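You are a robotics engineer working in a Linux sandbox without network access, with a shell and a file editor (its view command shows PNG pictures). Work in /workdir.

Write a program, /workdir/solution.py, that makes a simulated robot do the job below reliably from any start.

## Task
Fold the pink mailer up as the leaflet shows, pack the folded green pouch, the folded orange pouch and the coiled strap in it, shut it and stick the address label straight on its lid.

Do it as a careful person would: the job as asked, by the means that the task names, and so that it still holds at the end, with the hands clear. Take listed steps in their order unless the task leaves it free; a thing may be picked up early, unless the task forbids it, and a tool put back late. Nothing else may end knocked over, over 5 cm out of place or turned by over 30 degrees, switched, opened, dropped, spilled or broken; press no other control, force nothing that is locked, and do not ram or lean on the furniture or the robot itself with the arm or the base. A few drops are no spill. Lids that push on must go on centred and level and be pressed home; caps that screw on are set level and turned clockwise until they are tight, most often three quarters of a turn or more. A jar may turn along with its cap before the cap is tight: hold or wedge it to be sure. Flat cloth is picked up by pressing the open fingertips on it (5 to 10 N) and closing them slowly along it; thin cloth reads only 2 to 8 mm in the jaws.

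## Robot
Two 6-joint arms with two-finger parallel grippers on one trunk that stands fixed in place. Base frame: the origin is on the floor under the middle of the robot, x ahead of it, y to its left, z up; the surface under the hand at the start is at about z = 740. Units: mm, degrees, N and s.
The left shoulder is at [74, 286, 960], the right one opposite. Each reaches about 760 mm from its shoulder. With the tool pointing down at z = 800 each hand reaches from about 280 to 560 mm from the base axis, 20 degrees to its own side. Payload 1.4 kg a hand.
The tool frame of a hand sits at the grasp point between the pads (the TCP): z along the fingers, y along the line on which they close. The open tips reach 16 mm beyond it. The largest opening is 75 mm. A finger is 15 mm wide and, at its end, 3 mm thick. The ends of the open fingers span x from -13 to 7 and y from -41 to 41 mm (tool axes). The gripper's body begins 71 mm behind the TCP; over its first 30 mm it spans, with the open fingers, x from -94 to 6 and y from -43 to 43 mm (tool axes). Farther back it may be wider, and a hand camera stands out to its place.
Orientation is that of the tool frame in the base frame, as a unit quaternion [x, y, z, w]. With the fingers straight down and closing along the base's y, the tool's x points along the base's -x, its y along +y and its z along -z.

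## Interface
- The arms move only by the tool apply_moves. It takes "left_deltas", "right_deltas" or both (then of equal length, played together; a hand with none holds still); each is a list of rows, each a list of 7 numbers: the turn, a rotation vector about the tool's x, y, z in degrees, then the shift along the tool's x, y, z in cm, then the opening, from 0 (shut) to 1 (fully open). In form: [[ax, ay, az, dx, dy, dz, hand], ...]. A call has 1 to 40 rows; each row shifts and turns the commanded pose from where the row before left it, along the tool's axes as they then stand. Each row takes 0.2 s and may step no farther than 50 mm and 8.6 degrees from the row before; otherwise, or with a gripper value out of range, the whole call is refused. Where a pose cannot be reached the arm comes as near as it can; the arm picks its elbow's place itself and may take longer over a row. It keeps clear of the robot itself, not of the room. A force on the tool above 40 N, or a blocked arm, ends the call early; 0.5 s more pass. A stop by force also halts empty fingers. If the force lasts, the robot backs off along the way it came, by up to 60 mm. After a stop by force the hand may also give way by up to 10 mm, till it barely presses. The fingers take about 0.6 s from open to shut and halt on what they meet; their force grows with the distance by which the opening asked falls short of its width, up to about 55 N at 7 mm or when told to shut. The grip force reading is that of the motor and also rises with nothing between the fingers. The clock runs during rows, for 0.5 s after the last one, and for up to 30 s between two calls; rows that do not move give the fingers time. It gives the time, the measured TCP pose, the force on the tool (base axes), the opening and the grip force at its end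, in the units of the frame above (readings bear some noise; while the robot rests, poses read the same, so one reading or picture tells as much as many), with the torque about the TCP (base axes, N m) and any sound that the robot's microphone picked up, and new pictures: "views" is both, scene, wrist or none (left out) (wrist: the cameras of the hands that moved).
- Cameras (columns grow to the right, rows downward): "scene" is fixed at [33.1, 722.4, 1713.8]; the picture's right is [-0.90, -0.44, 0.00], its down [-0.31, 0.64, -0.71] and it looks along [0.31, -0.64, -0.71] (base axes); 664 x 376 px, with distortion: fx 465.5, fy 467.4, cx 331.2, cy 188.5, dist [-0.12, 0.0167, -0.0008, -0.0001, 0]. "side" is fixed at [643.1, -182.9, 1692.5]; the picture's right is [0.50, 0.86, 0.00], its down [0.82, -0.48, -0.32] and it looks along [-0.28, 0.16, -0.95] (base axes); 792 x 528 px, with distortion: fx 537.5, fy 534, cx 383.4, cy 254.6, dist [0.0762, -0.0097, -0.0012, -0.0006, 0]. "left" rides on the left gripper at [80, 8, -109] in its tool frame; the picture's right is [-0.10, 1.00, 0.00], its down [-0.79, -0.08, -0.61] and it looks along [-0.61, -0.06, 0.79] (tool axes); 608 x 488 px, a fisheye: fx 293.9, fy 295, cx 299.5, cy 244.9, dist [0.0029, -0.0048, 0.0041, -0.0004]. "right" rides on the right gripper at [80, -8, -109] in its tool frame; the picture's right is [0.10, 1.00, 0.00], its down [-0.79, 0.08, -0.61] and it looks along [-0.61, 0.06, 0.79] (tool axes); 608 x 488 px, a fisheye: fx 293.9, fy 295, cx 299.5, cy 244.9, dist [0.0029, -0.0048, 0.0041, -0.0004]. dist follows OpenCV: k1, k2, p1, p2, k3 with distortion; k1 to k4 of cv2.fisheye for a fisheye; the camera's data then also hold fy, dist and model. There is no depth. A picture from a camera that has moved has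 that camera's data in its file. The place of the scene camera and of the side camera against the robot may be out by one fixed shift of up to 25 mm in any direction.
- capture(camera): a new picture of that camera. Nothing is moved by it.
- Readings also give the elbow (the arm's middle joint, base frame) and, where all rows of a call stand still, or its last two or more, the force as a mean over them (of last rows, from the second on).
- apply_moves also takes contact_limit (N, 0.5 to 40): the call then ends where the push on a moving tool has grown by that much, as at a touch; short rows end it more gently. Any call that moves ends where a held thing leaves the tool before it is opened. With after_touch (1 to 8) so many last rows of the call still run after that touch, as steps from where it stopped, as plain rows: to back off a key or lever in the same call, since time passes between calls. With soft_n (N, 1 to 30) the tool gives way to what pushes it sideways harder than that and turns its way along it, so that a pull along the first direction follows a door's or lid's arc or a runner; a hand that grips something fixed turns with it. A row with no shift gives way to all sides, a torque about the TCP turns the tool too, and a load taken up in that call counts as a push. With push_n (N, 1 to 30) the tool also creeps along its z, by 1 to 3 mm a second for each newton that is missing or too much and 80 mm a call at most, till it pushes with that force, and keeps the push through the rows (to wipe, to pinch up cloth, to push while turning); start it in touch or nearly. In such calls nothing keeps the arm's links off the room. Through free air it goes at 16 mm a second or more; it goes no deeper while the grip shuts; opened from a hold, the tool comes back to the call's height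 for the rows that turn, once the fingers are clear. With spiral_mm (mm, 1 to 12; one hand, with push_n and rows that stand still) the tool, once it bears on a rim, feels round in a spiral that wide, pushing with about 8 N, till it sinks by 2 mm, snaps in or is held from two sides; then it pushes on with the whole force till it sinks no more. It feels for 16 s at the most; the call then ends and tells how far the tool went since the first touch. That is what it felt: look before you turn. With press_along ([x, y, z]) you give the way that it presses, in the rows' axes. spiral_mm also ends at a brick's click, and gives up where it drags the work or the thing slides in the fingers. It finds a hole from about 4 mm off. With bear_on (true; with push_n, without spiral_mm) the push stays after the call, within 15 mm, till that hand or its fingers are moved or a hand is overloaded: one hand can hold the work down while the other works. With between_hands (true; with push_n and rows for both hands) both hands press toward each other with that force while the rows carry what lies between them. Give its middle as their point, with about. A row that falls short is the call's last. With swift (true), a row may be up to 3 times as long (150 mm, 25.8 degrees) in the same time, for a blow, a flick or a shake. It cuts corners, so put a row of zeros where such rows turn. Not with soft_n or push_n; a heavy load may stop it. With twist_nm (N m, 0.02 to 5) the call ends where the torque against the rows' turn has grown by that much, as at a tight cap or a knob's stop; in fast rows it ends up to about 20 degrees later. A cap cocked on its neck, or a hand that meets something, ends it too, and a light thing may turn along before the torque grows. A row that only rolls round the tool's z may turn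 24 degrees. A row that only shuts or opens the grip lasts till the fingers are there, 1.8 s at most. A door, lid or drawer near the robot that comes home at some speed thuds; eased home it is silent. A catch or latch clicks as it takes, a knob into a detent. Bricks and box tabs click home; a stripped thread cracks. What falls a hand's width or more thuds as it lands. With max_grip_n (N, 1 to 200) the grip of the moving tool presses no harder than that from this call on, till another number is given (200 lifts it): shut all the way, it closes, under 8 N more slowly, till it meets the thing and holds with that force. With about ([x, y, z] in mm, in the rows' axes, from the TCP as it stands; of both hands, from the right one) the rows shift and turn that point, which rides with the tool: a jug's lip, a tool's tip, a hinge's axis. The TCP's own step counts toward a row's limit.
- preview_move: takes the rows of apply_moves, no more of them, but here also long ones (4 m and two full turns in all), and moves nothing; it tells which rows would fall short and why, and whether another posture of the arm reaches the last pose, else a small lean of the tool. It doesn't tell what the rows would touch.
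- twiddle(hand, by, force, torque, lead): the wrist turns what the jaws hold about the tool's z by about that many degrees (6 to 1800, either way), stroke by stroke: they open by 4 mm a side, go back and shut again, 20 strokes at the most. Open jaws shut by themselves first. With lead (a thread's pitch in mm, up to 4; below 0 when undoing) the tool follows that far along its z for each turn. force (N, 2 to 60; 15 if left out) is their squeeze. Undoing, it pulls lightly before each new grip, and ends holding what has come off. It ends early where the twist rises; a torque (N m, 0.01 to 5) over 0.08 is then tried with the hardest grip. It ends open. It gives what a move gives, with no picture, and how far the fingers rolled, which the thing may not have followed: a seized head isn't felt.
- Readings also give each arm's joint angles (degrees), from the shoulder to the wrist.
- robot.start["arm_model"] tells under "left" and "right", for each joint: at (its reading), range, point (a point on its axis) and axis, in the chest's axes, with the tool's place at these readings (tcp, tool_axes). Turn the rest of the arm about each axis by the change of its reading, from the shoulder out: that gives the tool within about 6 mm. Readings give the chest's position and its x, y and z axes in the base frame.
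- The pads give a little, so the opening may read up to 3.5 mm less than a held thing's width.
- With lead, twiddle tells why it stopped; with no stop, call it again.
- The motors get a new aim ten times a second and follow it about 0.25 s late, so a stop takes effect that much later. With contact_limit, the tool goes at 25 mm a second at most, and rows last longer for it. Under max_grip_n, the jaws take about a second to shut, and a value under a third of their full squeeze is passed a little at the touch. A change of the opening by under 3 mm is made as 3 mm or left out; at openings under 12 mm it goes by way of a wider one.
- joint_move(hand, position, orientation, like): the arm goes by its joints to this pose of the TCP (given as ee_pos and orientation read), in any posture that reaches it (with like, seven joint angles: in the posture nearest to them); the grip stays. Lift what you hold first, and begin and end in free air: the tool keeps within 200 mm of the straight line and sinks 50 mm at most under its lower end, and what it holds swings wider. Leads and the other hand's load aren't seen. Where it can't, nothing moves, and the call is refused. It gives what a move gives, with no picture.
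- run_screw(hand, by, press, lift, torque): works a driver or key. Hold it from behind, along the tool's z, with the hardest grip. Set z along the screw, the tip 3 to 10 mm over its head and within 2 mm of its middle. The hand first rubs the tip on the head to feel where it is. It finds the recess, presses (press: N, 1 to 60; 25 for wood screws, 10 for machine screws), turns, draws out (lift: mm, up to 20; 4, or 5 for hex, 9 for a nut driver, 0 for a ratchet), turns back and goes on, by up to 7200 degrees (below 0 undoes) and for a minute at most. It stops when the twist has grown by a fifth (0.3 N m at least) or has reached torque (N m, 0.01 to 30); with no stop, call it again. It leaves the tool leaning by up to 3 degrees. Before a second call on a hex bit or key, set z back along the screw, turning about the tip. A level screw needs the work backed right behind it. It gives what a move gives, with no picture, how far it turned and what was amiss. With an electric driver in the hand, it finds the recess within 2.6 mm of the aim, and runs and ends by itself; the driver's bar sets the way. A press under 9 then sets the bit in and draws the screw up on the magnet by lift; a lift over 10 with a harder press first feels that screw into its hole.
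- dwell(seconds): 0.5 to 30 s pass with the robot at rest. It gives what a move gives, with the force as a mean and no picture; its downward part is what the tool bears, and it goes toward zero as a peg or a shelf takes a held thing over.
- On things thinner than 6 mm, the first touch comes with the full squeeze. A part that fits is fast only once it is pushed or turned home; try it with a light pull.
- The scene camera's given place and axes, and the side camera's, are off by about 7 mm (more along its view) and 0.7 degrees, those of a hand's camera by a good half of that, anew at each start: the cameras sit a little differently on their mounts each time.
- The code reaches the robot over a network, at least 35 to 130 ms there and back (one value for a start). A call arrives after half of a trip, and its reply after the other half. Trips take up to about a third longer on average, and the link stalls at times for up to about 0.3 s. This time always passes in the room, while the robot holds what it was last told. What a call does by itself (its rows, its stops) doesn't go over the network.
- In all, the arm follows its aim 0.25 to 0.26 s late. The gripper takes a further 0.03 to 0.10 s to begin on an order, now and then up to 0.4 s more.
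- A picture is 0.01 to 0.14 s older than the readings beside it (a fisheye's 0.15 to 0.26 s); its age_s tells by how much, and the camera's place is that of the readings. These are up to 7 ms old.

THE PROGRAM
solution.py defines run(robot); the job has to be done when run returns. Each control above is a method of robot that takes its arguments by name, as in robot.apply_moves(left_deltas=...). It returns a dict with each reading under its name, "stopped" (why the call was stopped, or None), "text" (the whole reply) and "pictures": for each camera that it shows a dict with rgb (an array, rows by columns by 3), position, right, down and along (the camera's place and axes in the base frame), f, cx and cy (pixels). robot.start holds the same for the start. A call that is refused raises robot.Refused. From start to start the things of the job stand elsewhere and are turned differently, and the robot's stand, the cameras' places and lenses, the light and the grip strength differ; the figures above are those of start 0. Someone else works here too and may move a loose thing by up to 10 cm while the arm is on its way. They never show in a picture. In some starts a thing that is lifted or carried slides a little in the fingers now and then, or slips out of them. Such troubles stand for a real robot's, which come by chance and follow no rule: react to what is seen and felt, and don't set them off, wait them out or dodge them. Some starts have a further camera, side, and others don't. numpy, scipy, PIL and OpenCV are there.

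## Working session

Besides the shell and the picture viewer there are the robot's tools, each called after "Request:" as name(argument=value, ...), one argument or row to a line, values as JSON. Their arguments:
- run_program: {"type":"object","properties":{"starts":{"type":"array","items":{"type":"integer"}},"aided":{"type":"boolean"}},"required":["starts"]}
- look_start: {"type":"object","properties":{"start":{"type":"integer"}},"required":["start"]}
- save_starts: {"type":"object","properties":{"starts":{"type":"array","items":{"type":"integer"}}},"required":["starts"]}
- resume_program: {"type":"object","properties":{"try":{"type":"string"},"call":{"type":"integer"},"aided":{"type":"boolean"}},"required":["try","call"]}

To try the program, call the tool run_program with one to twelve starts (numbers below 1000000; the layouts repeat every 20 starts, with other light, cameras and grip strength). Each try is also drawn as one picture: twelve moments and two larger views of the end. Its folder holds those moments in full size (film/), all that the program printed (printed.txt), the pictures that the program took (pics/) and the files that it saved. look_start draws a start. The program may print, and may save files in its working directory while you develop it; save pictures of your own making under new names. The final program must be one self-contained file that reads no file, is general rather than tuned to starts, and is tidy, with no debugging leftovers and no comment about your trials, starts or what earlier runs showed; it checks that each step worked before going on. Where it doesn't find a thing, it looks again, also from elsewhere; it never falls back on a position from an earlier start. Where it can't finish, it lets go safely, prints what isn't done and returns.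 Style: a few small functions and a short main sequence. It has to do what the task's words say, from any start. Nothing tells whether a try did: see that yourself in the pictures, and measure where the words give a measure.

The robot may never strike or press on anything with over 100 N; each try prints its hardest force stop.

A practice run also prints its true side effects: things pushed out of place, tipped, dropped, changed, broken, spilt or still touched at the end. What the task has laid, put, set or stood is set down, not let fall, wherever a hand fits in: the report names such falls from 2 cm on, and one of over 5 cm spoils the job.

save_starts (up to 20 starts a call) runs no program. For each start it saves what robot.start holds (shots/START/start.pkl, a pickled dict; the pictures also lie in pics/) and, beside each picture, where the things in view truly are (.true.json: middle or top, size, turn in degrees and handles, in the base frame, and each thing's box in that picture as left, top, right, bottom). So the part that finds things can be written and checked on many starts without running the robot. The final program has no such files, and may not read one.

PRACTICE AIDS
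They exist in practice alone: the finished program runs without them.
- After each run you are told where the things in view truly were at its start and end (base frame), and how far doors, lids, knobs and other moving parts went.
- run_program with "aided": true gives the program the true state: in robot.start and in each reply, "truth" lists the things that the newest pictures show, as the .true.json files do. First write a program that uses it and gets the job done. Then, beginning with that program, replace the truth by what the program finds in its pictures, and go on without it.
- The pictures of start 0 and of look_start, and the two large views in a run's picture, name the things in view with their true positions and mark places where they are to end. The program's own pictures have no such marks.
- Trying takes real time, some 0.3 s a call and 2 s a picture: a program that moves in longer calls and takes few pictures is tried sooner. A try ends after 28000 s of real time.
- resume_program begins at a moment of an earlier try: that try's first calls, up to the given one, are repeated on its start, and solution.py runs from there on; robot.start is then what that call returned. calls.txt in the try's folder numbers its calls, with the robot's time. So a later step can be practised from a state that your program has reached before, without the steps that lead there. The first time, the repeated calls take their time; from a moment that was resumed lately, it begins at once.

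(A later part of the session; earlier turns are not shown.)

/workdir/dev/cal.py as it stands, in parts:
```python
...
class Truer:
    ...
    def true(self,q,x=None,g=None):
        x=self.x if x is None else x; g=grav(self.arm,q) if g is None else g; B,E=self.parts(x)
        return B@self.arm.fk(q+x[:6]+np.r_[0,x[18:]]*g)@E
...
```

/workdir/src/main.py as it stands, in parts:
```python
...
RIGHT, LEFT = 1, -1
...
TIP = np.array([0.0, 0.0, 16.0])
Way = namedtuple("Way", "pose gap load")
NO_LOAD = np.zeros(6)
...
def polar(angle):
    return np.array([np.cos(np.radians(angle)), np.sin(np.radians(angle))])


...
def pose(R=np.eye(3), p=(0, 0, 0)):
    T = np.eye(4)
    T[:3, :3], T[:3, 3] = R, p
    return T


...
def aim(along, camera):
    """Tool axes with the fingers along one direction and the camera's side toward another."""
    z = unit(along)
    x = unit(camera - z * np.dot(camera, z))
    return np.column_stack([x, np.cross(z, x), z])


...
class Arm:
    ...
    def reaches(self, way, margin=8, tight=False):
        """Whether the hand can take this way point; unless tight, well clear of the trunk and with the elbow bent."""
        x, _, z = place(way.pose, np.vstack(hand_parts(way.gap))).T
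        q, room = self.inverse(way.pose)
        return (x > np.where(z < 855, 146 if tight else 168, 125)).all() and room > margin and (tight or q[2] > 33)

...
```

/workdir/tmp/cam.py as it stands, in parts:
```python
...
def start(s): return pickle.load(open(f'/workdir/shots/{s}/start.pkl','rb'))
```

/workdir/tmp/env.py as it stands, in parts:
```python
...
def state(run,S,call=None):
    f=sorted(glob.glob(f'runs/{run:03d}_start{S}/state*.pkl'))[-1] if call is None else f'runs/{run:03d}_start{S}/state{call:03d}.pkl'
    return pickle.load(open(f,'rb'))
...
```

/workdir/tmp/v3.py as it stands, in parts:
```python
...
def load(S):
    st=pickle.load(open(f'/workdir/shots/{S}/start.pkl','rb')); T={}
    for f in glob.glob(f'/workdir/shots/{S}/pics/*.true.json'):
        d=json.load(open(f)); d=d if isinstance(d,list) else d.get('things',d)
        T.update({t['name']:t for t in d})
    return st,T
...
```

```bash
cd /workdir && cat src/c_job.py
```

```text
# ---------------------------------------------------------------- moving and looking

def wrench(T, force, point=TIP):
    """A force at a point of the hand, as force and torque about the tool."""
    return np.r_[force, np.cross(T[:3, :3] @ point / 1000, force)]


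def unloaded(way):
    return way._replace(load=NO_LOAD)


def raised(way, height):
    return way._replace(pose=pose(p=height * Z) @ way.pose, load=NO_LOAD)


def withdrawn(way, distance):
    return way._replace(pose=way.pose @ pose(p=-distance * Z), load=NO_LOAD)


class Job:
    """The robot, and all that is known about the things on the table."""

    def __init__(self, robot):
        self.robot, self.reading = robot, robot.start
        self.arms = {s: Arm(robot.start, s) for s in (RIGHT, LEFT)}
        self.box, self.angles, self.spans, self.fixed = None, dict(FLAT), dict(SPANS), set()
        self.sightings, self.views, self.things = [], [], {}
        self.done, self.clicks = set(), 0
        self.table = self.stations = None

    def call(self, control, **arguments):
        try:
            reply = getattr(self.robot, control)(**arguments)
        except self.robot.Refused as refusal:
            raise Trouble(f"{control} was refused: {refusal}")
        self.reading = {**self.reading, **reply}
        self.clicks += sum(line.count("click") for line in reply["text"].split("\n") if line.startswith("heard"))
        for arm in self.arms.values():
            rough = np.array(self.reading[arm.name + "_joint angles"])[JOINTS]
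            arm.joints = arm.inverse(read_pose(self.reading, arm.name), rough)[0]
        return reply

    def gap(self, s):
        return self.reading[self.arms[s].name + "_finger_gap"]

    def tip(self, s):
        """Where the fingertips are in the mailer's frame, mirrored for the left hand."""
        return place(inv(self.box) @ self.arms[s].true_pose(), TIP) * (s, 1, 1)

    def behind(self, s):
        """From where the fingertips should be to where they are, in the same axes."""
        return self.tip(s) - place(inv(self.box) @ self.arms[s].goal.pose, TIP) * (s, 1, 1)

    def lag(self, s):
        return np.linalg.norm(self.behind(s))

    def way(self, s, point, along, camera=NEAR, gap=0, force=(0, 0, 0), pad=None, depth=0, share=1, frame=None):
        """A way point with the fingertips at a point; with pad, the one fingertip on that side."""
        frame, mirror = self.box if frame is None else frame, np.array([s, 1.0, 1.0])
        R, tip = aim(mirror * along, mirror * camera), TIP - depth * Z
        if pad is not None:
            tip = tip + Y * gap / 2 * np.sign(R[:, 1] @ (mirror * pad))
        T = frame @ pose(R, mirror * point - R @ tip)
        return Way(T, gap, wrench(T, frame[:3, :3] @ (mirror * force), tip * (1, share, 1)))

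    def move(self, routes, speed=150, spin=38, **options):
        """Take one or both hands through their way points."""
        aims, joints = [], {s: self.arms[s].joints for s in routes}
        for ways in zip(*routes.values()):
            legs = {s: (self.arms[s].goal, way) for s, way in zip(routes, ways)}
            count = int(np.ceil(max(max(*np.divide(apart(a.pose, b.pose), (speed / 5, spin / 5)),
                                        np.linalg.norm(b.load[:3] - a.load[:3]) / 3, 0.5) for a, b in legs.values()) - 1e-6))
            for t in np.arange(1, count + 1) / count:
                aims.append({})
                for s, (a, b) in legs.items():
                    arm = self.arms[s]
                    arm.goal = Way(blend(a.pose, b.pose, t), a.gap + (b.gap - a.gap) * t, a.load + (b.load - a.load) * t)
                    joints[s] = arm.joints_for(arm.goal, joints[s])
                    aims[-1][s] = arm.nearest(joints[s]), arm.goal.gap
        self.play(aims, options)

    def bridge(self, aims):
        """Put aims in between wherever one row cannot get from one to the next."""
        last, rows = {s: arm.command for s, arm in self.arms.items()}, []
        for aimed in aims:
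            count = int(max(np.divide(apart(last[s], T), (48, 8.4)).max() for s, (T, _) in aimed.items())) + 1
            rows += [{s: (blend(last[s], T, k / count), gap) for s, (T, gap) in aimed.items()} for k in range(1, count + 1)]
            last.update({s: T for s, (T, _) in aimed.items()})
        return rows

    def play(self, aims, options):
        """Send the aims as rows; go on after a harmless stop or a row that fell short."""
        hitches = 0
        while aims:
            aims, rows = self.bridge(aims), {}
            for aimed in aims[:40]:
                for s, (T, gap) in aimed.items():
                    arm = self.arms[s]
                    step, arm.command, arm.gap = inv(arm.command) @ T, T, gap
                    row = [*rotvec(step[:3, :3]), *step[:3, 3] / 10, np.clip(gap / 75, 0, 1)]
                    rows.setdefault(arm.name + "_deltas", []).append([float(x) for x in row])
            reply = self.call("apply_moves", **rows, **options)
            fault = re.search(r"(?:stopped in|out of reach[^\n]*?) row (\d+)", reply["text"])
            if not fault and not reply["stopped"]:
                aims = aims[40:]
                continue
            wanted = {s: (arm.command, arm.gap) for s, arm in self.arms.items()}
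            for s, arm in self.arms.items():
                if reply["stopped"]:
                    arm.command, arm.astray = read_pose(self.reading, arm.name), True
                elif s in aims[0] and not self.take_bearings(arm):
                    short = f"{arm.name} hand out of reach" in reply["text"]
                    arm.command, arm.astray = read_pose(self.reading, arm.name) if short else aims[int(fault.group(1)) - 1][s][0], True
            hitches += 1
            if not fault or hitches > 6 or reply["stopped"] and "left the tool" not in reply["stopped"]:
                raise Trouble(reply["stopped"] or "a pose is out of reach")
            row = int(fault.group(1)) - 1 if reply["stopped"] else int(fault.group(1)) + hitches - 1
            aims = [{**wanted, **aimed} if reply["stopped"] else aimed for aimed in aims[row:] or aims[-1:] * (hitches < 2)]

    def take_bearings(self, arm):
        """Make the measured pose the commanded one, if the robot allows it."""
        measured = read_pose(self.reading, arm.name)
        try:
            self.call("joint_move", hand=arm.name, position=list(self.reading[arm.name + "_ee_pos"]),
                      orientation=list(self.reading[arm.name + "_orientation"]),
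                      like=list(self.reading[arm.name + "_joint angles"]))
        except Trouble:
            return False
        arm.command, arm.astray = measured, False
        return True

    def go(self, s, *ways, **options):
        self.move({s: ways}, **options)

    def travel(self, s, way, **options):
        """Go to a way point in free air, turning the way that the joints can follow."""
        arm = self.arms[s]
        start, end = arm.inverse(arm.goal.pose, arm.joints)[0], arm.inverse(way.pose)[0]
        between = [pose(arm.forward(start + (end - start) * t)[0][:3, :3], blend(arm.goal.pose, way.pose, t)[:3, 3])
                   for t in ((1 / 3, 2 / 3) if apart(arm.goal.pose, way.pose)[1] > 60 else ())]
        self.go(s, *[Way(T, way.gap, NO_LOAD) for T in between], way, speed=220, spin=41, **options)
        if (arm.astray or apart(arm.true_pose(), way.pose)[0] > 30) and self.take_bearings(arm):
            self.go(s, way)

    def push(self, s, ways, speed=50, share=1.0, spin=35):
        """Move one hand while the other, which holds the mailer down, takes up the sideways push."""
        holder = self.arms[-s].goal

        def counter(way):
            side = -share * way.load[:2]
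            side = side * min(1, 6 / (np.linalg.norm(side) + 1e-6))
            return holder._replace(load=wrench(holder.pose, np.r_[side, holder.load[2]]))

        self.move({s: ways, -s: [counter(way) for way in ways]}, speed, spin)

    def catch_up(self, sides, axes, within):
        """Push a little harder till the fingertips have made up, along these axes, what friction held them back."""
        for _ in range(4):
            lags = {s: axes * (place(self.arms[s].goal.pose, TIP) - place(self.arms[s].true_pose(), TIP)) for s in sides}
            if max(np.linalg.norm(lag) for lag in lags.values()) < within:
                return
            goals = {s: self.arms[s].goal for s in sides}
            self.move({s: [goal._replace(load=goal.load + wrench(goal.pose, 1.4 * lags[s] / max(np.linalg.norm(lags[s]), within + 3)))] * 2
                       for s, goal in goals.items()})

    def wait(self, seconds, s=RIGHT):
        self.go(s, *[self.arms[s].goal] * int(seconds * 5))

    def view(self, s):
        """A picture from a hand's camera, once the arm has come to rest."""
        arm, other = self.arms[s], self.arms[-s]
        for _ in range(8):
            before = arm.true_pose()
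            self.wait(0.2, s)
            if np.divide(apart(before, arm.true_pose()), (1.2, 0.25)).max() < 1:
                break
        picture = self.call("capture", camera=arm.name)["pictures"][arm.name]
        return View(picture, arm.true_pose() @ arm.camera, arm.solids(self.gap(s))[2:-2] + other.solids(self.gap(-s)))

    def fixed_views(self):
        solids = [part for s, arm in self.arms.items() for part in arm.solids(self.gap(s))]
        pictures = [self.call("capture", camera=name)["pictures"][name]
                    for name in ("scene", "side") if name in self.robot.start["pictures"]]
        return [View(picture, camera_pose(picture), solids) for picture in pictures]

    def rest_way(self, s):
        """Beside the mailer, out of the other hand's way, with the camera on it."""
        x, y = self.box[:2, 3]
        v, z, leaning, gap = (-25, 190, 40, 75) if "tray" in self.done else (max(min(0, 310 - x), -70), 140, 35, 0)
        along = slant(leaning, np.degrees(np.arctan2(20 - v, 170)))
        return self.way(s, (175, v, z), along, -along * (1, 1, 0), gap, frame=flat(x, y, -90))

    def rest(self, s):
        way = self.rest_way(s)
        distance, angle = apart(self.arms[s].goal.pose, way.pose)
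        if distance > 25 or angle > 10:
            self.travel(s, way, max_grip_n=200)

    def look(self, s, unsure=None):
        """From the hand's place of rest, measure where the mailer is and how far its creases are folded."""
        unsure = unsure or {}
        wider = {n: (a - 30, a + 30) for n, a in self.angles.items() if a and n not in self.fixed}
        for side, steps, swing in ((s, ((8, 2), (3, 1)), unsure), (s, ((28, 4), (12, 1), (5, 1)), {**wider, **unsure}),
                                   (-s, ((28, 4), (12, 1), (5, 1)), {**wider, **unsure})):
            if side != s and self.arms[side].goal.load.any():
                break
            self.rest(side)
            view, swing = self.view(side), {n: np.clip(span, *self.spans[n]) for n, span in swing.items()}
            box, angles = search_mailer(view, self.box, self.angles, swing, steps)
            loose = [n for n in CREASES if (angles[n] or n in swing) and n not in self.fixed]
            _, box, angles, count, share = fit_outline(view, box, angles, loose, (1.0, 0.25), 20.0, (10, 6, 4, 3))
            if count > 50 and share > 0.6:
                self.box, self.angles = box, {n: np.clip(a, *swing.get(n, self.spans[n])) for n, a in angles.items()}
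                return
        raise Trouble("the mailer is not seen clearly")

    def let_go(self):
        """Unload both hands, free what they pinch and draw them back from the work."""
        for s, arm in self.arms.items():
            arm.goal = Way(arm.true_pose(), arm.gap, NO_LOAD)
        for s, arm in sorted(self.arms.items(), key=lambda item: -item[1].goal.pose[2, 3]):
            self.take_bearings(arm)
            if self.box is None or apart(arm.goal.pose, self.rest_way(s).pose)[0] < 30:
                continue
            loose = arm.goal._replace(gap=min(75, self.gap(s) + 12) if self.gap(s) > 1.5 else 0)
            self.go(s, loose, loose, loose, withdrawn(loose, 50), speed=60, max_grip_n=200)
            u, v, z = self.tip(s)
            self.go(s, raised(arm.goal, max(0, 125 - z)), speed=80)
            if v > 35 and u < 190:
                self.go(s, arm.goal._replace(pose=pose(p=s * (190 - u) * self.box[:3, 0]) @ arm.goal.pose), speed=80)
            self.rest(s)


def until(job, what, done, step, *arguments, tries=3):
    """Do a step till it has worked; after trouble, let go and look anew."""
    for _ in range(tries):
        if done():
            return
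        try:
            step(job, *arguments)
        except Trouble as trouble:
            print(f"{what}: {trouble}")
            job.let_go()
            job.look(RIGHT, {n: (a - 60, a + 60) for n, a in job.angles.items() if a and n not in job.fixed})
    if not done():
        raise Trouble(f"could not {what}")


# ---------------------------------------------------------------- getting to know the table

def park(job, s):
    job.travel(s, job.way(s, (400, 0, 210), -Z, gap=75, frame=flat(310, 0, -90)))


def viewpoints(job, s, count):
    """Varied way points from which the camera sees the flat blank behind the open fingers."""
    arm, random, ways = job.arms[s], np.random.default_rng(len(job.sightings)), []
    sight = unit(TIP - arm.mount[:3, 3])
    for roll in np.linspace(95, -25, count):
        for attempt in range(200):
            target = place(job.box, (random.uniform(-70, 70), random.uniform(0, 150), 0))
            bearing = np.degrees(np.arctan2(*(target - arm.points[0])[1::-1]))
            R = (rot(Z, bearing) @ rot(Y, random.uniform(-45, 8)) @ rot(X, random.uniform(-30, 30))
                 @ rot(Z, s * (roll + random.uniform(-1, 1) * attempt / 2)) @ np.diag([-1.0, 1, -1]))
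            ray = R @ sight
            tip = target - ray * random.uniform(95, 170) / max(-ray[2], 0.01)
            way = Way(pose(R, tip - R @ TIP), 75, NO_LOAD)
            hand = place(way.pose, np.vstack(hand_parts(75)))
            if ray[2] < -0.5 and hand[:, 0].max() < 560 and (s * hand[:, 1]).max() < 270 and arm.reaches(way):
                ways.append(way)
                break
    return ways


def solve_errors(job, sightings):
    """Both arms' errors and the blank's places that explain the sightings best; also how far each is off."""
    arms, size = list(job.arms.values()), len(ERROR_MEAN)
    places = {key: box for _, _, _, key, box in sightings}
    torques = [job.arms[s].weight_torques(q) for s, q, *_ in sightings]

    def errors(x):
        own = dict(zip(job.arms, x[:2 * size].reshape(2, -1)))
        boxes = {key: box @ flat(*d, 0) for (key, box), d in zip(places.items(), x[2 * size:].reshape(-1, 3))}
        misses = [inv(boxes[key] @ eye @ inv(job.arms[s].camera)) @ job.arms[s].true_pose(q, own[s], torque)
                  for (s, q, eye, key, _), torque in zip(sightings, torques)]
        return np.concatenate([np.r_[miss[:3, 3], 4 * rotvec(miss[:3, :3])] for miss in misses])

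    prior = np.r_[ERROR_MEAN, ERROR_MEAN, np.zeros(3 * len(places))]
    sigma = np.r_[ERROR_SIGMA, ERROR_SIGMA, np.full(3 * len(places), 50.0)]
    x = prior
    for tolerance in (50, 10, 4):
        x, left = regress(errors, x, prior, sigma, tolerance)
    for arm, own in zip(arms, x[:2 * size].reshape(2, -1)):
        arm.errors = own
        arm.goal = arm.goal._replace(pose=arm.true_pose())
    job.box = list(places.values())[-1] @ flat(*x[-3:], 0)
    return np.abs(left).reshape(-1, 6).max(1)


def calibrate(job):
    """Learn the arms' errors from pictures of the flat blank, which has to lie still meanwhile."""
    for _ in range(3):
        sightings, views, key = [], [], job.reading["time_s"]
        for s, count in ((RIGHT, 5), (LEFT, 5), (RIGHT, 1)):
            park(job, -s)
            for way in viewpoints(job, s, count):
                job.travel(s, way)
                view = job.view(s)
                box, _ = search_mailer(view, job.box, FLAT, {}, ((30, 4), (14, 1), (6, 1)))
                eye, box, _, agree, share = fit_outline(view, box, FLAT, [], (15.0, 4.0), 0.01, (28, 20, 12, 8, 5, 4))
                if agree > 60 and share > 0.75:
                    job.box = box
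                    sightings.append((s, job.arms[s].joints, inv(box) @ eye, key, box))
                    views.append(view)
        if min(sum(s == side for s, *_ in sightings) for side in job.arms) < 3:
            continue
        job.views = job.views[-20:] + list(zip(views, sightings))
        for s, arm in job.arms.items():
            arm.camera = find_mount(arm, [view for view, sighting in job.views if sighting[0] == s])
        if solve_errors(job, job.sightings + sightings)[-len(sightings):].max() < 6:
            job.sightings += sightings
            for view, (s, q, *_) in job.views:
                view.camera = job.arms[s].true_pose(q) @ job.arms[s].camera
            return
    raise Trouble("could not measure the blank")


def overview(job, s, offsets, x=400):
    """Pictures of the table from high up on the hand's own side."""
    views = []
    for u in offsets:
        job.travel(s, job.way(s, (u, 0, 230), lean(np.interp(u, (20, 220), (16, 0)), 12), (0.85, -0.5, 0), gap=75, frame=flat(x, 0, -90)), max_grip_n=200)
        views.append(job.view(s))
    return views


def locate(job, name, views=()):
    """Find a thing anywhere on the table: in these views, else in new ones from elsewhere."""
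    s = LEFT if name == "label" else RIGHT
    for more in (lambda: views, lambda: overview(job, s, (240, 420), 440), job.fixed_views, lambda: overview(job, s, (560, 330), 340)):
        seen = more()
        score, where = find_exactly(name, seen, flat(450, -300 * s, 0), 400) if seen else (0, None)
        if score > 0.4:
            job.things[name] = where
            return
    raise Trouble(f"could not find the {name}")


def survey(job):
    """Find the blank, calibrate on it, then find the other things and the free part of the table."""
    views = [View(picture, camera_pose(picture)) for picture in job.robot.start["pictures"].values()]
    for s in sorted(job.arms, key=lambda s: s * job.arms[s].goal.pose[1, 3]):
        park(job, s)
    score, job.box = find("mailer", views + job.fixed_views(), flat(380, 0, 0), 320, 8)
    if score < 0.25:
        score, job.box = find("mailer", overview(job, RIGHT, (100, 300)), flat(380, 0, 0), 320, 8)
    if score < 0.25:
        raise Trouble("could not find the mailer")
    calibrate(job)
    seen = {}
    for s, offsets in ((RIGHT, (20, 220, 420, 600)), (LEFT, (200, 400))):
        seen[s] = overview(job, s, offsets)
        park(job, s)
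    for name in (*ITEMS, "label"):
        locate(job, name, seen[LEFT if name == "label" else RIGHT])
    job.table = Table(seen[RIGHT] + seen[LEFT] + [view for view, _ in job.views], job.box, job.things)
```

```bash
cd /workdir && cat tmp/sl.py && python tmp/sl.py 099 100 | cut -c1-210 | head -70; cat tmp/env.py; cat src/build.sh
```

```text
import sys,glob,re
for run in sys.argv[1:]:
  for d in sorted(glob.glob(f'/workdir/runs/{run}_start*')):
    out=[]; st=''; on=False; last=None
    for l in open(d+'/trace.txt'):
        if 'stations' in l: st=l.split()[3]
        if 'SLIDE_BLANK' in l: on=True; rec=[]
        if on and re.search(r'> (slide_blank|catch_up)',l) and l.count('|')>=3:
            h=re.findall(r'\[([^]]*)\] e\[([^]]*)\] \d+d F\[([^]]*)\]',l)
            rec.append([[[round(float(x)) for x in p.split()] for p in hh] for hh in h])
        if on and ' look ' in l:
            on=False; r=rec[-2] if len(rec)>2 else None
            m=rec[1] if len(rec)>2 else None
            out.append((' '.join(f"z{h[0][2]}F{g[2][2]}" for h,g in zip(r,m)) if r else '-')+' '+l.split()[3])
    print(d[-11:],st,' | '.join(out))
099_start45 (335,-120,-90) z4F6 z5F12 (370,-132,-63) | z-1F6 z6F4 (328,-111,-84) | z0F8 z6F14 (329,-105,-84) | z-1F8 z6F16 (333,-95,-83) | z-1F7 z6F13 (337,-90,-85) | z-1F8 z6F13 (339,-92,-87)
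099_start48 (295,-70,-90) z0F4 z5F7 (297,-39,-91) | z1F7 z2F5 (294,-57,-91) | z1F7 z2F5 (293,-69,-90)
099_start55 (335,0,-90) z-1F7 z4F6 (344,37,-90) | z-1F5 z2F8 (334,12,-89) | z-1F4 z2F10 (334,0,-90)
099_start61 (335,-60,-90) z-1F8 z2F4 (354,-33,-93) | z-1F8 z0F8 (339,-52,-89)
099_start62 (315,-50,-90) z-2F7 z3F5 (326,-20,-92) | z-2F8 z1F7 (313,-44,-89)
099_start63 (335,0,-90) z0F6 z4F5 (334,58,-93) | z0F9 z2F6 (334,12,-91) | z0F8 z1F6 (330,1,-91)
099_start66 (335,0,-90) z-1F8 z2F8 (336,7,-89)
099_start69 (335,-10,-90) z-3F5 z4F3 (334,52,-93) | z-2F7 z3F4 (332,3,-91) | z-2F8 z3F4 (333,-18,-91)
099_start72 (335,-40,-90) z-1F6 z3F3 (339,-15,-87) | z-1F9 z2F5 (335,-34,-89)
099_start73 (255,0,-90) z-1F6 z3F4 (260,18,-88) | z0F8 z1F13 (258,5,-89)
099_start74 (335,0,-90) z-2F5 z3F6 (349,51,-92) | z-2F6 z1F7 (337,18,-89) | z-2F8 z1F4 (334,9,-89)
099_start76 (325,-50,-90) z1F7 z3F4 (329,7,-97) | z0F9 z1F5 (323,-44,-89)
100_start45 (335,-120,-90) z3F9 z4F2 (346,-93,-56) | z-1F7 z1F18 (352,-96,-77) | z-1F6 z6F13 (337,-85,-85) | z0F6 z5F6 (339,-107,-90)
import sys,os,pickle,glob,json,types,time
sys.path.insert(0,'/workdir/tmp'); from mont import mont
os.chdir('/workdir'); _src=''.join(open(f).read() for f in sorted(glob.glob('src/[a-f]_*.py')))
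exec(compile(_src,'main','exec'))
np.set_printoptions(precision=1,suppress=True,linewidth=200)
_m=sys.modules['sol']=types.ModuleType('sol'); _m.__dict__.update(globals())
def xyy(T): return f"({T[0,3]:.0f},{T[1,3]:.0f},{yaw_of(T):.0f})"
def state(run,S,call=None):
    f=sorted(glob.glob(f'runs/{run:03d}_start{S}/state*.pkl'))[-1] if call is None else f'runs/{run:03d}_start{S}/state{call:03d}.pkl'
    return pickle.load(open(f,'rb'))
def loadview(f):
    d=pickle.load(open(f[:-4]+'.pkl','rb')); p=dict(d['picture'],rgb=cv2.imread(f[:-4]+'.jpg')[...,::-1].copy()); v=View(p,d['camera'])
    v.clear=np.unpackbits(d['clear'])[:v.clear.size].reshape(v.clear.shape); return v,d
def overlay(v,box,ang,cam=None):
    im=v.picture['rgb'][...,::-1].copy(); im[v.clear==0]=im[v.clear==0]//4*3; c0=v.camera
    if cam is not None: v.camera=cam
    ch,px,n,b=outline_points(v,box,ang); v.camera=c0
    for p in px+n*b[:,None]: cv2.circle(im,tuple(np.int32(p*16)),20,(0,255,0),-1,cv2.LINE_AA,4)
    return im
def surveyed(run,S):
    fs=sorted(glob.glob(f'runs/{run:03d}_start{S}/state*.pkl')); job=pickle.load(open(fs[2],'rb'))[0]; n=int(fs[2][-7:-4])
    V=[loadview(f)[0] for f in sorted(glob.glob(f'runs/{run:03d}_start{S}/v*.jpg')) if 41<int(f.split('/v')[-1][:3])<=n]
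    job.table=Table(V+[v for v,_ in job.views],job.box,job.things); return job
#!/bin/sh
# build.sh [dev|exp [RESUME [STOP]]] -> solution.py
cd /workdir/src; cat a_base.py b_vision.py c_job.py d_place.py e_fold.py f_close.py > main.py
if [ -n "$1" ]; then (cat main.py; echo; echo "RESUME = ${2:-None}; STOP = '$3'"; [ "$1" = exp ] && cat exp.py; cat devtail.py) > ../solution.py; else cp main.py ../solution.py; fi
```

```bash
cd /workdir && cat src/devtail.py | head -260
```

```text
import functools, glob, os, pickle, sys, time, traceback, types

np.set_printoptions(precision=1, suppress=True, linewidth=250)
LOG, TRACE = open("log.txt", "w", buffering=1), open("trace.txt", "w", buffering=1)
D = types.SimpleNamespace(calls=0, truth={}, fresh={}, depth=0, job=None, stage=0, last={}, shown={})
FINE = True
Arm.astray, Job.spans = False, dict(SPANS)
TRUE_NAMES = {"green pouch": "folded green pouch", "orange pouch": "folded orange pouch", "strap": "coiled strap", "label": "address label", "mailer": "pink mailer"}


def log(*a):
    line = f"{D.calls:3d} {D.job.reading['time_s']:5.0f} " + " " * D.depth + " ".join(map(str, a))
    print(line, file=LOG); print(line, file=TRACE)


def tname(n):
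    n = n.replace('pink mailer ', ''); s = 1 if n.startswith('right ') else -1 if n.startswith('left ') else 0
    if s:
        n = n.split(' ', 1)[1]
        return ({'outer wall': 'outer', 'wall top': 'top', 'inner wall': 'inner', 'lid wing': 'wing'}.get(n, n), s)
    return {'front wall': 'front', 'back wall': 'back', 'tuck flap': 'tuck'}.get(n, n)


def short(k):
    if isinstance(k, tuple):
        return "RL"[k[1] < 0] + {'outer': 'out', 'inner': 'inn', 'front ear': 'fe', 'back ear': 'be'}.get(k[0], k[0])
    return k


def true_angles(T):
    return {tname(n): t['now'] for n, t in T.items() if 'now' in t and tname(n) in FLAT}


def true_frame(name):
    t = D.truth.get(TRUE_NAMES[name])
    return t and flat(*t['centre'][:2], t['yaw'])


def xyy(T):
    return f"({T[0,3]:.0f},{T[1,3]:.0f},{yaw_of(T):.0f})"


def state():
    job, A, fresh = D.job, true_angles(D.truth), true_angles(D.fresh)
    M = true_frame("mailer")
    text = xyy(job.box) + (" err" + xyy(inv(M) @ job.box) if M is not None else "")
    for k in CREASES:
        e, t = job.angles[k], fresh.get(k)
        now = (round(e / 3), None if t is None else round(t / 3))
        if (abs(e) > 1 or t and abs(t) > 1) and (D.shown.get(k) != now) and not (k in job.fixed and (t is None or abs(t - e) < 5)):
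            text += f" {short(k)}={e:.0f}" + ("" if t is None or abs(t - e) < 3 else f"[{t:.0f}]")
        D.shown[k] = now
    return text


def wrap(owner, name):
    def deco(f):
        old = owner[name] if isinstance(owner, dict) else getattr(owner, name)
        new = functools.wraps(old)(lambda *a, **k: f(old, *a, **k))
        owner.__setitem__(name, new) if isinstance(owner, dict) else setattr(owner, name, new)
    return deco


def caller():
    names = [f"{f.name}:{f.lineno}" for f in traceback.extract_stack() if f.name not in ("caller", "<lambda>", "_", "call", "play", "move", "go", "push", "step_log")]
    return ">".join(names[-2:]) if names[-1].split(":")[0] in ("travel", "wait", "hold", "release", "curl", "uncurl", "grab", "ungrab", "follow") else names[-1]


@wrap(Job, "call")
def _(old, job, control, **k):
    D.calls += 1
    try:
        r = old(job, control, **k)
    except Trouble:
        D.calls -= 1
        raise
    D.fresh = {t['name']: t for t in r.get('truth') or []}
    D.truth.update(D.fresh)
    extra = [l[:230] for l in r['text'].split('\n') if l and not l.startswith(('time_s', 'left_', 'right_', 'chest', 'left joints allow', 'right joints allow', 'stops so far'))]
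    if extra and control == "apply_moves":
        log("..", caller(), extra)
    if control == "apply_moves" and job.box is not None:
        text = f"{D.calls:3d} {r['time_s']:5.0f}      > {caller()}"
        for s, arm in job.arms.items():
            if arm.name + "_deltas" in k:
                T, G = inv(job.box) @ arm.true_pose(), inv(job.box) @ arm.goal.pose
                text += (f" | {arm.name[0]} {place(T, TIP).round()} e{(place(T, TIP) - place(G, TIP)).round()} {apart(T, G)[1]:.0f}d"
                         f" F{(job.box[:3, :3].T @ r[arm.name + '_ft_force']).round()} g{r[arm.name + '_finger_gap']}")
        now = {short(k): round(a, 1) if short(k)[1:] in ("top", "inn", "out") and FINE and ("roll" in caller() or "exper" in caller() or "seat" in caller() or "raise_" in caller()) else round(a) for k, a in true_angles(D.fresh).items()}
        m = D.fresh.get("pink mailer")
        if m:
            now["box"] = (round(m['centre'][0]), round(m['centre'][1]), round(m['yaw']), round(m['tilt']))
        text += " | " + " ".join(f"{k}={v}" for k, v in now.items() if D.last.get(k, 0) != v)
        D.last.update(now)
        print(text.replace(". ", " ").replace(".]", "]").replace("  ", " "), file=TRACE)
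    return r


def keep(view, tag):
    job = D.job
    picture = {k: v for k, v in view.picture.items() if k != "rgb"}
    cv2.imwrite(f"v{D.calls:03d}_{tag}.jpg", view.picture["rgb"][..., ::-1], [cv2.IMWRITE_JPEG_QUALITY, 95, cv2.IMWRITE_JPEG_SAMPLING_FACTOR, cv2.IMWRITE_JPEG_SAMPLING_FACTOR_444])
    pickle.dump(dict(picture=picture, camera=view.camera, clear=np.packbits(view.clear), box=job.box, angles=job.angles, fixed=job.fixed,
                     truth=D.truth, things=job.things, where=caller()), open(f"v{D.calls:03d}_{tag}.pkl", "wb"))


@wrap(Job, "view")
def _(old, job, s):
    view = old(job, s)
    keep(view, job.arms[s].name)
    return view


@wrap(Job, "look")
def _(old, job, *a, **k):
    old(job, *a, **k)
    log("look", state())


@wrap(Job, "let_go")
def _(old, job):
    for name, view in zip(("scene", "side"), job.fixed_views()):
        keep(view, name)
    old(job)


@wrap(globals(), "fit_outline")
def _(old, *a):
    out = old(*a)
    (log if out[4] < 0.7 or out[3] < 61 else lambda *a: print(*a, file=TRACE))("fit", out[3], round(out[4], 2), xyy(out[1]))
    return out


@wrap(globals(), "solve_errors")
def _(old, job, sightings):
    out = old(job, sightings)
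    log("solve", out[-11:], state(), *[(arm.camera @ inv(arm.mount))[:3, 3] for arm in job.arms.values()])
    return out


@wrap(globals(), "find")
def _(old, name, views, plane, radius, step, *a):
    score, T = old(name, views, plane, radius, step, *a)
    M = true_frame(name)
    D.found = f"{name} {score:.2f} {xyy(T)}" + ("" if M is None else " err" + xyy(inv(M) @ T))
    if radius > 10:
        (log if name in ("mailer", "label") or radius > 200 or score < 0.45 else lambda *a: print(*a, file=TRACE))("find", D.found)
    else:
        print("fine", D.found, file=TRACE)
    return score, T


@wrap(globals(), "choose_stations")
def _(old, job):
    old(job)
    log("stations", *map(xyy, job.stations))


@wrap(globals(), "pick")
def _(old, *a):
    frame, grip = old(*a)
    log("picked", D.found, xyy(frame), tuple(grip), D.job.gap(RIGHT))
    return frame, grip


def save():
    robot, D.job.robot = D.job.robot, None
    D.job.reading = {k: v for k, v in D.job.reading.items() if k != "pictures"}
    pickle.dump((D.job, D.stage, D.truth), open(f"state{D.calls:03d}.pkl", "wb"))
    D.job.robot = robot


def step_log(old, job, *a, **k):
    if D.depth == 0:
        save()
    log(old.__name__.upper(), *[x for x in a if isinstance(x, (int, str))])
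    D.depth += 1
    try:
        return old(job, *a, **k)
    except Trouble as trouble:
        log("TROUBLE", trouble)
        raise
    finally:
        D.depth -= 1


for _name in DEV_STEPS if "DEV_STEPS" in globals() else """calibrate set_aside slide_blank curl_side lift_back bend_back shove lift_front bend_front fold_ears prop_side roll_side seat_side
        pack_item fold_wing drag crease_tuck bend_tuck close_wings lower_lid push_mailer stick_label""".split():
    if _name in globals():
        wrap(globals(), _name)(step_log)


def staged(k, stage):
    @functools.wraps(stage)
    def go(job):
        D.stage = k
        save()
        if stage.__name__ == STOP:
            raise Trouble("dev stop")
        stage(job)
    return go


_module = sys.modules["sol"] = types.ModuleType("sol")
_module.__dict__.update(globals())
for _class in (Job, Arm, View, Table, Way):
    _class.__module__ = "sol"
STAGES = tuple(staged(k, stage) for k, stage in enumerate(STAGES))
_run, _Job = run, Job


def run(robot):
    global Job, STAGES
    start = int(re.search(r"start(\d+)", os.getcwd()).group(1))
    if "arm_model" in robot.start and robot.start["time_s"] < 0.05:
        pickle.dump(robot.start, open("start.pkl", "wb"))
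        D.job = _Job(robot)
        D.truth.update({t['name']: t for t in robot.start.get('truth') or []})
    else:
        for name in sorted(glob.glob(f"/workdir/runs/*_start{start}/log.txt"))[::-1] if not RESUME else ():
            calls = [int(w[0]) for w in map(str.split, open(name)) if len(w) > 2 and w[0].isdigit() and w[1].isdigit() and abs(int(w[1]) - robot.start["time_s"]) < 2]
            files = [name[:-7] + f"state{c:03d}.pkl" for c in set(calls)]
            files = [f for f in files if os.path.exists(f) and np.allclose(pickle.load(open(f, "rb"))[0].reading["right_ee_pos"], robot.start["right_ee_pos"], atol=0.6)]
            if files:
                break
        if RESUME:
            name = f"/workdir/runs/{RESUME[0]:03d}_start{start}/log.txt"
            files = [f for f in sorted(glob.glob(name[:-7] + "state*.pkl")) if int(f[-7:-4]) <= RESUME[1]][-1:]
        D.calls = RESUME[1] if RESUME else int(files[0][-7:-4])
        D.job, D.stage, D.truth = pickle.load(open(files[0], "rb"))
        first = pickle.load(open(name[:-7] + "start.pkl", "rb"))
        pickle.dump(first, open("start.pkl", "wb"))
        robot.start["pictures"] = first["pictures"]
        D.job.robot, STAGES = robot, STAGES[D.stage:]
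        if RESUME:
            job = D.job
            job.reading = robot.start
            job.call("dwell", seconds=0.5)
            for s, arm in job.arms.items():
                job.take_bearings(arm)
                arm.gap = min(75, job.gap(s))
                arm.goal = Way(arm.true_pose(), arm.gap, NO_LOAD)
        if "experiment" in globals():
            STAGES = (experiment,)
    Job = lambda robot: D.job
    t0 = time.process_time()
    try:
        _run(robot)
    except SystemExit:
        pass
    except Exception:
        log(traceback.format_exc())
        print("CRASH", traceback.format_exc()[-300:])
    save()
    log("END cpu", round(time.process_time() - t0), state() if D.job.box is not None else "")
```

```bash
cd /workdir && grep -n -A14 "SLIDE_BLANK" runs/099_start45/trace.txt | cut -c1-220 | head -64; python - <<'E'
exec(open('/workdir/tmp/env.py').read())
import json
for S in range(20):
    t=json.load(open(glob.glob(f'shots/{S}/pics/*scene*.true.json')[0]))
    th=t if isinstance(t,list) else t.get('things',t)
    for x in th:
        if 'mailer' in json.dumps(x)[:60]: print(S,json.dumps(x)[:150]); break
st=pickle.load(open('shots/0/start.pkl','rb')); print(st['arm_model']['left']['range'])
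E
```

```text
123:107   125 SLIDE_BLANK
124-108  127   > slide_blank:1096>travel:755 | r [  3 -124  91] e[-1 1 1] 1d F[-3 -0 -1] g0.0 | 
125-109  130   > slide_blank:1096>travel:755 | l [-89 242 89] e[ 0 2 -1] 1d F[-2 2 0] g0.0 | 
126-110  131   > slide_blank:1097 | r [  5 -125  19] e[ 1 -0 4] 1d F[-3 0 2] g0.0 | l [-88 238 15] e[ 1 -2 -0] 1d F[-0 1 1] g0.0 | 
127-111  140   > slide_blank:1098 | r [-139 -17  3] e[ 45 -56  3] 4d F[ 1 -5 6] g0.0 | l [123 154  5] e[-41 104  5] 17d F[-6 7 12] g0.0 | box=(396, -106, -35, 0)
128-112  142   > slide_blank:1098 | r [-157  50  4] e[26 10 4] 5d F[ 0 -2 4] g0.0 | l [151 46  5] e[-13 -4  5] 2d F[-1 6 10] g0.0 | box=(382, -121, -60, 0)
129-113  143   > catch_up:777 | r [-16 -89  4] e[-16 22  4] 5d F[1 1 7] g0.0 | l [-79 215  5] e[ 7 -11  5] 2d F[-4 -2 11] g0.0 | 
130-114  144   > catch_up:777 | r [-16 -90  4] e[-16 21  4] 5d F[0 3 7] g0.0 | l [-80 216  5] e[ 6 -10  5] 2d F[-5 -5 11] g0.0 | 
131-115  145   > catch_up:777 | r [-16 -92  3] e[-16 19  3] 5d F[-0 4 8] g0.0 | l [-82 218  5] e[ 4 -8 5] 1d F[-3 -5 12] g0.0 | 
132-116  146   > catch_up:777 | r [-17 -94  4] e[-17 17  4] 5d F[-2 3 6] g0.0 | l [-83 219  5] e[ 3 -7 5] 1d F[-3 -5 11] g0.0 | 
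133-117  149   > slide_blank:1102 | r [  4 -125  87] e[ 0 -1 -3] 0d F[-0 -0 -1] g0.0 | l [-91 237 84] e[-1 -3 -6] 1d F[ 1 0 -2] g0.0 | box=(383, -121, -60, 0)
134-118  151   > rest:811>travel:755 | l [-176  -6 141] e[1 3 1] 1d F[ 1 3 -0] g0.0 | 
135-119  153   > rest:811>travel:755 | r [168 -54 140] e[-2 -3 0] 0d F[-2 -2 -1] g0.0 | 
136-120  154   > view:788>wait:781 | r [168 -54 140] e[-2 -3 -0] 0d F[-1 -1 0] g0.0 | 
137-fit 178 0.91 (370,-132,-63)
--
139:121   154 SLIDE_BLANK
140-122  156   > slide_blank:1096>travel:755 | r [117 122 91] e[-1 2 1] 1d F[-1 -4 -0] g0.0 | 
141-123  157   > slide_blank:1096>travel:755 | l [-120 116  93] e[-2 -4 3] 0d F[-3 -3 -0] g0.0 | 
142-124  158   > slide_blank:1097 | r [117 123 17] e[-1 3 2] 0d F[0 0 0] g0.0 | l [-115 119  19] e[ 3 -1 4] 0d F[0 0 1] g0.0 | 
143-125  162   > slide_blank:1098 | r [110 52  0] e[-11 19  0] 4d F[0 8 6] g0.0 | l [-39 120  6] e[25 -9 6] 5d F[-6 -1 4] g0.0 | box=(349, -116, -78, 0)
144-126  163   > catch_up:777 | r [ 87 129 -0] e[-17  9 -0] 4d F[-3 3 6] g0.0 | l [-78 124  6] e[26 4 6] 5d F[-1 -1 4] g0.0 | box=(348, -115, -79, 0)
145-127  164   > catch_up:777 | r [ 88 127 -1] e[-16  7 -1] 3d F[-4 5 7] g0.0 | l [-80 124  6] e[24 4 6] 5d F[1 0 5] g0.0 | box=(347, -114, -80, 0)
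146-128  165   > catch_up:777 | r [ 90 126 -1] e[-14  6 -1] 3d F[-5 5 8] g0.0 | l [-82 125  6] e[22 5 6] 5d F[-1 -2 5] g0.0 | box=(346, -114, -80, 0)
147-129  166   > catch_up:777 | r [ 94 122 -1] e[-10  2 -1] 2d F[-6 4 7] g0.0 | l [-83 125  6] e[21 5 6] 5d F[2 0 6] g0.0 | box=(344, -111, -81, 0)
148-130  169   > slide_blank:1102 | r [116 118 86] e[-2 -2 -4] 1d F[-0 0 -1] g0.0 | l [-117 118  84] e[ 1 -2 -6] 1d F[-0 -0 -1] g0.0 | box=(341, -103, -81, 0)
149-131  171   > rest:811>travel:755 | l [-177 -23 142] e[-2 2 2] 1d F[-1 -1 1] g0.0 | 
150-132  172   > rest:811>travel:755 | r [177 -26 141] e[ 2 -1 1] 0d F[2 1 0] g0.0 | 
151-133  173   > view:788>wait:781 | r [177 -27 141] e[ 2 -2 1] 0d F[1 1 0] g0.0 | 
152-fit 198 0.96 (328,-111,-84)
153-134   173  look (328,-111,-84) err(6,-14,-3)
154:134   173 SLIDE_BLANK
155-135  175   > slide_blank:1096>travel:755 | r [119 118 92] e[ 1 -2 2] 1d F[ 2 -5 -1] g0.0 | 
156-136  176   > slide_blank:1096>travel:755 | l [-119 120  94] e[-1 -0 4] 0d F[ 3 2 -0] g0.0 | 
157-137  177   > slide_blank:1097 | r [119 121 17] e[1 1 2] 1d F[ 1 -4 2] g0.0 | l [-116 121  19] e[2 1 4] 1d F[ 2 3 -0] g0.0 | 
158-138  180   > slide_blank:1098 | r [119 118 -0] e[-7 4 -0] 1d F[-3 2 8] g0.0 | l [-110 118  2] e[-29 -19  2] 7d F[-12 -6 14] g0.0 | 
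159-139  181   > catch_up:777 | r [ 97 122 -0] e[-7 2 -0] 1d F[-4 1 6] g0.0 | l [-72 128  7] e[32 8 7] 7d F[-2 -2 4] g0.0 | box=(344, -107, -83, 0)
160-140  182   > catch_up:777 | r [ 98 122 -0] e[-6 2 -0] 1d F[-6 0 9] g0.0 | l [-72 130  7] e[32 10 7] 8d F[1 1 2] g0.0 | 
161-141  183   > catch_up:777 | r [ 98 122 -0] e[-6 2 -0] 1d F[-5 0 8] g0.0 | l [-72 131  6] e[32 11 6] 7d F[2 1 3] g0.0 | 
162-142  184   > catch_up:777 | r [ 98 122 -0] e[-6 2 -0] 1d F[-6 2 8] g0.0 | l [-74 131  6] e[30 11 6] 7d F[3 2 3] g0.0 | 
163-143  187   > slide_blank:1102 | r [114 118 85] e[-4 -2 -5] 1d F[-0 -0 -1] g0.0 | l [-120 117  86] e[-2 -3 -4] 1d F[-1 -1 -1] g0.0 | box=(342, -97, -81, 0)
164-144  188   > rest:811>travel:755 | l [-178 -21 141] e[-3 4 1] 1d F[2 2 0] g0.0 | 
165-145  190   > rest:811>travel:755 | r [175 -28 137] e[ 0 -3 -3] 1d F[-0 3 1] g0.0 | 
166-146  190   > view:788>wait:781 | r [175 -28 136] e[-0 -3 -4] 1d F[0 1 0] g0.0 | 
167-147  191   > view:788>wait:781 | r [175 -28 136] e[-0 -3 -4] 1d F[ 1 1 -1] g0.0 | 
168-fit 202 0.97 (329,-105,-84)
--
170:148   191 SLIDE_BLANK
171-149  193   > slide_blank:1096>travel:755 | r [121 123 88] e[ 3 3 -2] 0d F[ 1 -5 -1] g0.0 | 
172-150  195   > slide_blank:1096>travel:755 | l [-120 118  91] e[-2 -2 1] 0d F[-3 -5 0] g0.0 | 
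173-151  196   > slide_blank:1097 | r [119 122 18] e[1 2 3] 0d F[-1 2 1] g0.0 | l [-119 120  20] e[-1 -0 5] 0d F[-2 -2 0] g0.0 | 
174-152  198   > slide_blank:1098 | r [123 119  0] e[-9 7 0] 2d F[-4 5 8] g0.0 | l [-111 117  2] e[-37 -17  2] 8d F[-15 -7 16] g0.0 | 
175-153  200   > catch_up:777 | r [ 94 125 -0] e[-10  5 -0] 1d F[-4 1 6] g0.0 | l [-68 125  7] e[36 5 7] 7d F[-1 -3 1] g0.0 | box=(344, -100, -83, 0)
176-154  200   > catch_up:777 | r [ 95 125 -0] e[-9 5 -0] 1d F[-6 3 7] g0.0 | l [-67 127  7] e[37 7 7] 7d F[1 0 1] g0.0 | box=(345, -100, -83, 0)
177-155  201   > catch_up:777 | r [ 97 124 -1] e[-7 4 -1] 1d F[-5 1 7] g0.0 | l [-69 128  6] e[35 8 6] 7d F[2 0 2] g0.0 | 
178-156  202   > catch_up:777 | r [ 99 123 -1] e[-5 3 -1] 1d F[-7 1 9] g0.0 | l [-72 129  6] e[32 9 6] 7d F[3 0 3] g0.0 | box=(346, -98, -83, 0)
179-157  206   > slide_blank:1102 | r [114 120 86] e[-4 0 -4] 1d F[-0 -1 -1] g0.0 | l [-119 117  85] e[-1 -3 -5] 1d F[ 0 -0 -2] g0.0 | box=(345, -86, -81, 0)
180-158  207   > rest:811>travel:755 | l [-177 -19 141] e[-2 6 1] 1d F[0 2 1] g0.0 | 
181-159  208   > rest:811>travel:755 | r [172 -28 137] e[-3 -3 -3] 1d F[1 1 2] g0.0 | 
182-160  209   > view:788>wait:781 | r [172 -27 137] e[-3 -2 -3] 1d F[ 0 1 -0] g0.0 | 
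183-fit 197 0.97 (333,-95,-83)
184-161   209  look (333,-95,-83) err(7,-13,-2)
185:161   209 SLIDE_BLANK
186-162  211   > slide_blank:1096>travel:755 | r [119 122 90] e[ 1 2 -0] 0d F[ 1 -4 -0] g0.0 | 
0 {"name": "pink mailer", "centre": [322.0, 18.0, 741.0], "size": [191.0, 113.0, 3.0], "yaw": -101.0, "tilt": 0, "foot_top_z": [740.0, 743.0], "box": [3
1 {"name": "pink mailer", "centre": [390.0, 30.0, 741.0], "size": [191.0, 113.0, 3.0], "yaw": -79.0, "tilt": 0, "foot_top_z": [740.0, 743.0], "box": [26
2 {"name": "pink mailer", "centre": [386.0, 62.0, 741.0], "size": [191.0, 113.0, 3.0], "yaw": -87.0, "tilt": 0, "foot_top_z": [740.0, 743.0], "box": [30
3 {"name": "pink mailer", "centre": [331.0, 190.0, 741.0], "size": [191.0, 113.0, 3.0], "yaw": -98.0, "tilt": 0, "foot_top_z": [740.0, 743.0], "box": [3
4 {"name": "pink mailer", "centre": [447.0, 64.0, 741.0], "size": [191.0, 113.0, 3.0], "yaw": -76.0, "tilt": 0, "foot_top_z": [740.0, 743.0], "box": [32
5 {"name": "pink mailer", "centre": [429.0, -98.0, 741.0], "size": [191.0, 113.0, 3.0], "yaw": 22.0, "tilt": 0, "foot_top_z": [740.0, 743.0], "box": [32
6 {"name": "pink mailer", "centre": [347.0, 92.0, 741.0], "size": [191.0, 113.0, 3.0], "yaw": -85.0, "tilt": 0, "foot_top_z": [740.0, 743.0], "box": [27
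7 {"name": "pink mailer", "centre": [373.0, 73.0, 741.0], "size": [191.0, 113.0, 3.0], "yaw": -71.0, "tilt": 0, "foot_top_z": [740.0, 743.0], "box": [35
8 {"name": "pink mailer", "centre": [270.0, 82.0, 741.0], "size": [191.0, 113.0, 3.0], "yaw": -106.0, "tilt": 0, "foot_top_z": [740.0, 743.0], "box": [2
9 {"name": "pink mailer", "centre": [310.0, 214.0, 741.0], "size": [191.0, 113.0, 3.0], "yaw": -94.0, "tilt": 0, "foot_top_z": [740.0, 743.0], "box": [3
10 {"name": "pink mailer", "centre": [313.0, 71.0, 741.0], "size": [191.0, 113.0, 3.0], "yaw": -98.0, "tilt": 0, "foot_top_z": [740.0, 743.0], "box": [36
11 {"name": "pink mailer", "centre": [441.0, 37.0, 741.0], "size": [191.0, 113.0, 3.0], "yaw": -71.0, "tilt": 0, "foot_top_z": [740.0, 743.0], "box": [27
12 {"name": "pink mailer", "centre": [342.0, 41.0, 741.0], "size": [191.0, 113.0, 3.0], "yaw": -82.0, "tilt": 0, "foot_top_z": [740.0, 743.0], "box": [34
13 {"name": "pink mailer", "centre": [328.0, 44.0, 741.0], "size": [191.0, 113.0, 3.0], "yaw": -49.0, "tilt": 0, "foot_top_z": [740.0, 743.0], "box": [33
14 {"name": "pink mailer", "centre": [431.0, 176.0, 741.0], "size": [191.0, 113.0, 3.0], "yaw": -72.0, "tilt": 0, "foot_top_z": [740.0, 743.0], "box": [2
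15 {"name": "pink mailer", "centre": [380.0, 85.0, 741.0], "size": [191.0, 113.0, 3.0], "yaw": -78.0, "tilt": 0, "foot_top_z": [740.0, 743.0], "box": [35
16 {"name": "pink mailer", "centre": [354.0, 82.0, 741.0], "size": [191.0, 113.0, 3.0], "yaw": -103.0, "tilt": 0, "foot_top_z": [740.0, 743.0], "box": [2
17 {"name": "pink mailer", "centre": [432.0, 53.0, 741.0], "size": [191.0, 113.0, 3.0], "yaw": -83.0, "tilt": 0, "foot_top_z": [740.0, 743.0], "box": [27
18 {"name": "pink mailer", "centre": [214.0, 204.0, 741.0], "size": [191.0, 113.0, 3.0], "yaw": -100.0, "tilt": 0, "foot_top_z": [740.0, 743.0], "box": [
19 {"name": "pink mailer", "centre": [395.0, 160.0, 741.0], "size": [191.0, 113.0, 3.0], "yaw": -99.0, "tilt": 0, "foot_top_z": [740.0, 743.0], "box": [2
[[-148.0, 173.0], [-88.0, 118.0], [0.0, 0.0], [2.0, 175.0], [-88.0, 88.0], [2.0, 178.0], [-118.0, 118.0]]
```

```bash
cd /workdir && python - <<'E'
exec(open('/workdir/tmp/env.py').read())
job,_,_=state(99,45,107)
arm=job.arms[LEFT]
print(arm.points, arm.limits)
for az in (-40,0):
  d=np.r_[polar(az),0]
  for roll in (-120,-90,-60,0,60,90,120):
    cam=-np.r_[polar(az+roll),0]
    out=[]
    for l in (0,0.15,0.3,0.5,0.9):
        ok=[]
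        for r in range(200,760,10):
            p=arm.points[0]*(1,1,0)+d*r+Z*740
            R=aim(d*l-Z,cam)
            if arm.reaches(Way(pose(R,p-R@TIP),0,NO_LOAD)): ok.append(r)
        out.append((ok[0],ok[-1]) if ok else None)
    print(az,roll,out)
E
```

```text
[[  60.   300.1  919.1]
 [  73.4  285.2  960. ]
 [ 147.6  202.9 1199.6]
 [ 316.5   15.6 1195.1]
 [ 342.3  -12.9 1120.5]
 [ 315.6   17.  1085.8]] [[-148.  173.]
 [ -88.  118.]
 [  15.  175.]
 [ -88.   88.]
 [   2.  178.]
 [-118.  118.]]
-40 -120 [None, None, None, (330, 370), (390, 670)]
-40 -90 [(270, 520), (290, 560), (310, 590), (320, 640), (340, 690)]
-40 -60 [(230, 500), (240, 540), (260, 570), (290, 620), (320, 680)]
-40 0 [(220, 480), (290, 520), (310, 550), (330, 600), (350, 660)]
-40 60 [(230, 500), (300, 540), (320, 580), (350, 620), (370, 680)]
-40 90 [(200, 520), (280, 560), (290, 600), (310, 640), (350, 690)]
-40 120 [(210, 230), (230, 260), (240, 300), (270, 360), (320, 650)]
0 -120 [(200, 230), (220, 270), (230, 300), (270, 370), (320, 670)]
0 -90 [(200, 520), (200, 560), (210, 590), (250, 640), (310, 690)]
0 -60 [(200, 500), (200, 540), (220, 570), (240, 620), (300, 680)]
0 0 [(200, 480), (230, 520), (260, 550), (270, 600), (290, 660)]
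0 60 [(200, 500), (200, 540), (220, 580), (240, 620), (300, 680)]
0 90 [(200, 520), (200, 560), (210, 600), (250, 640), (310, 690)]
0 120 [(200, 230), (220, 260), (230, 300), (270, 360), (320, 650)]
```

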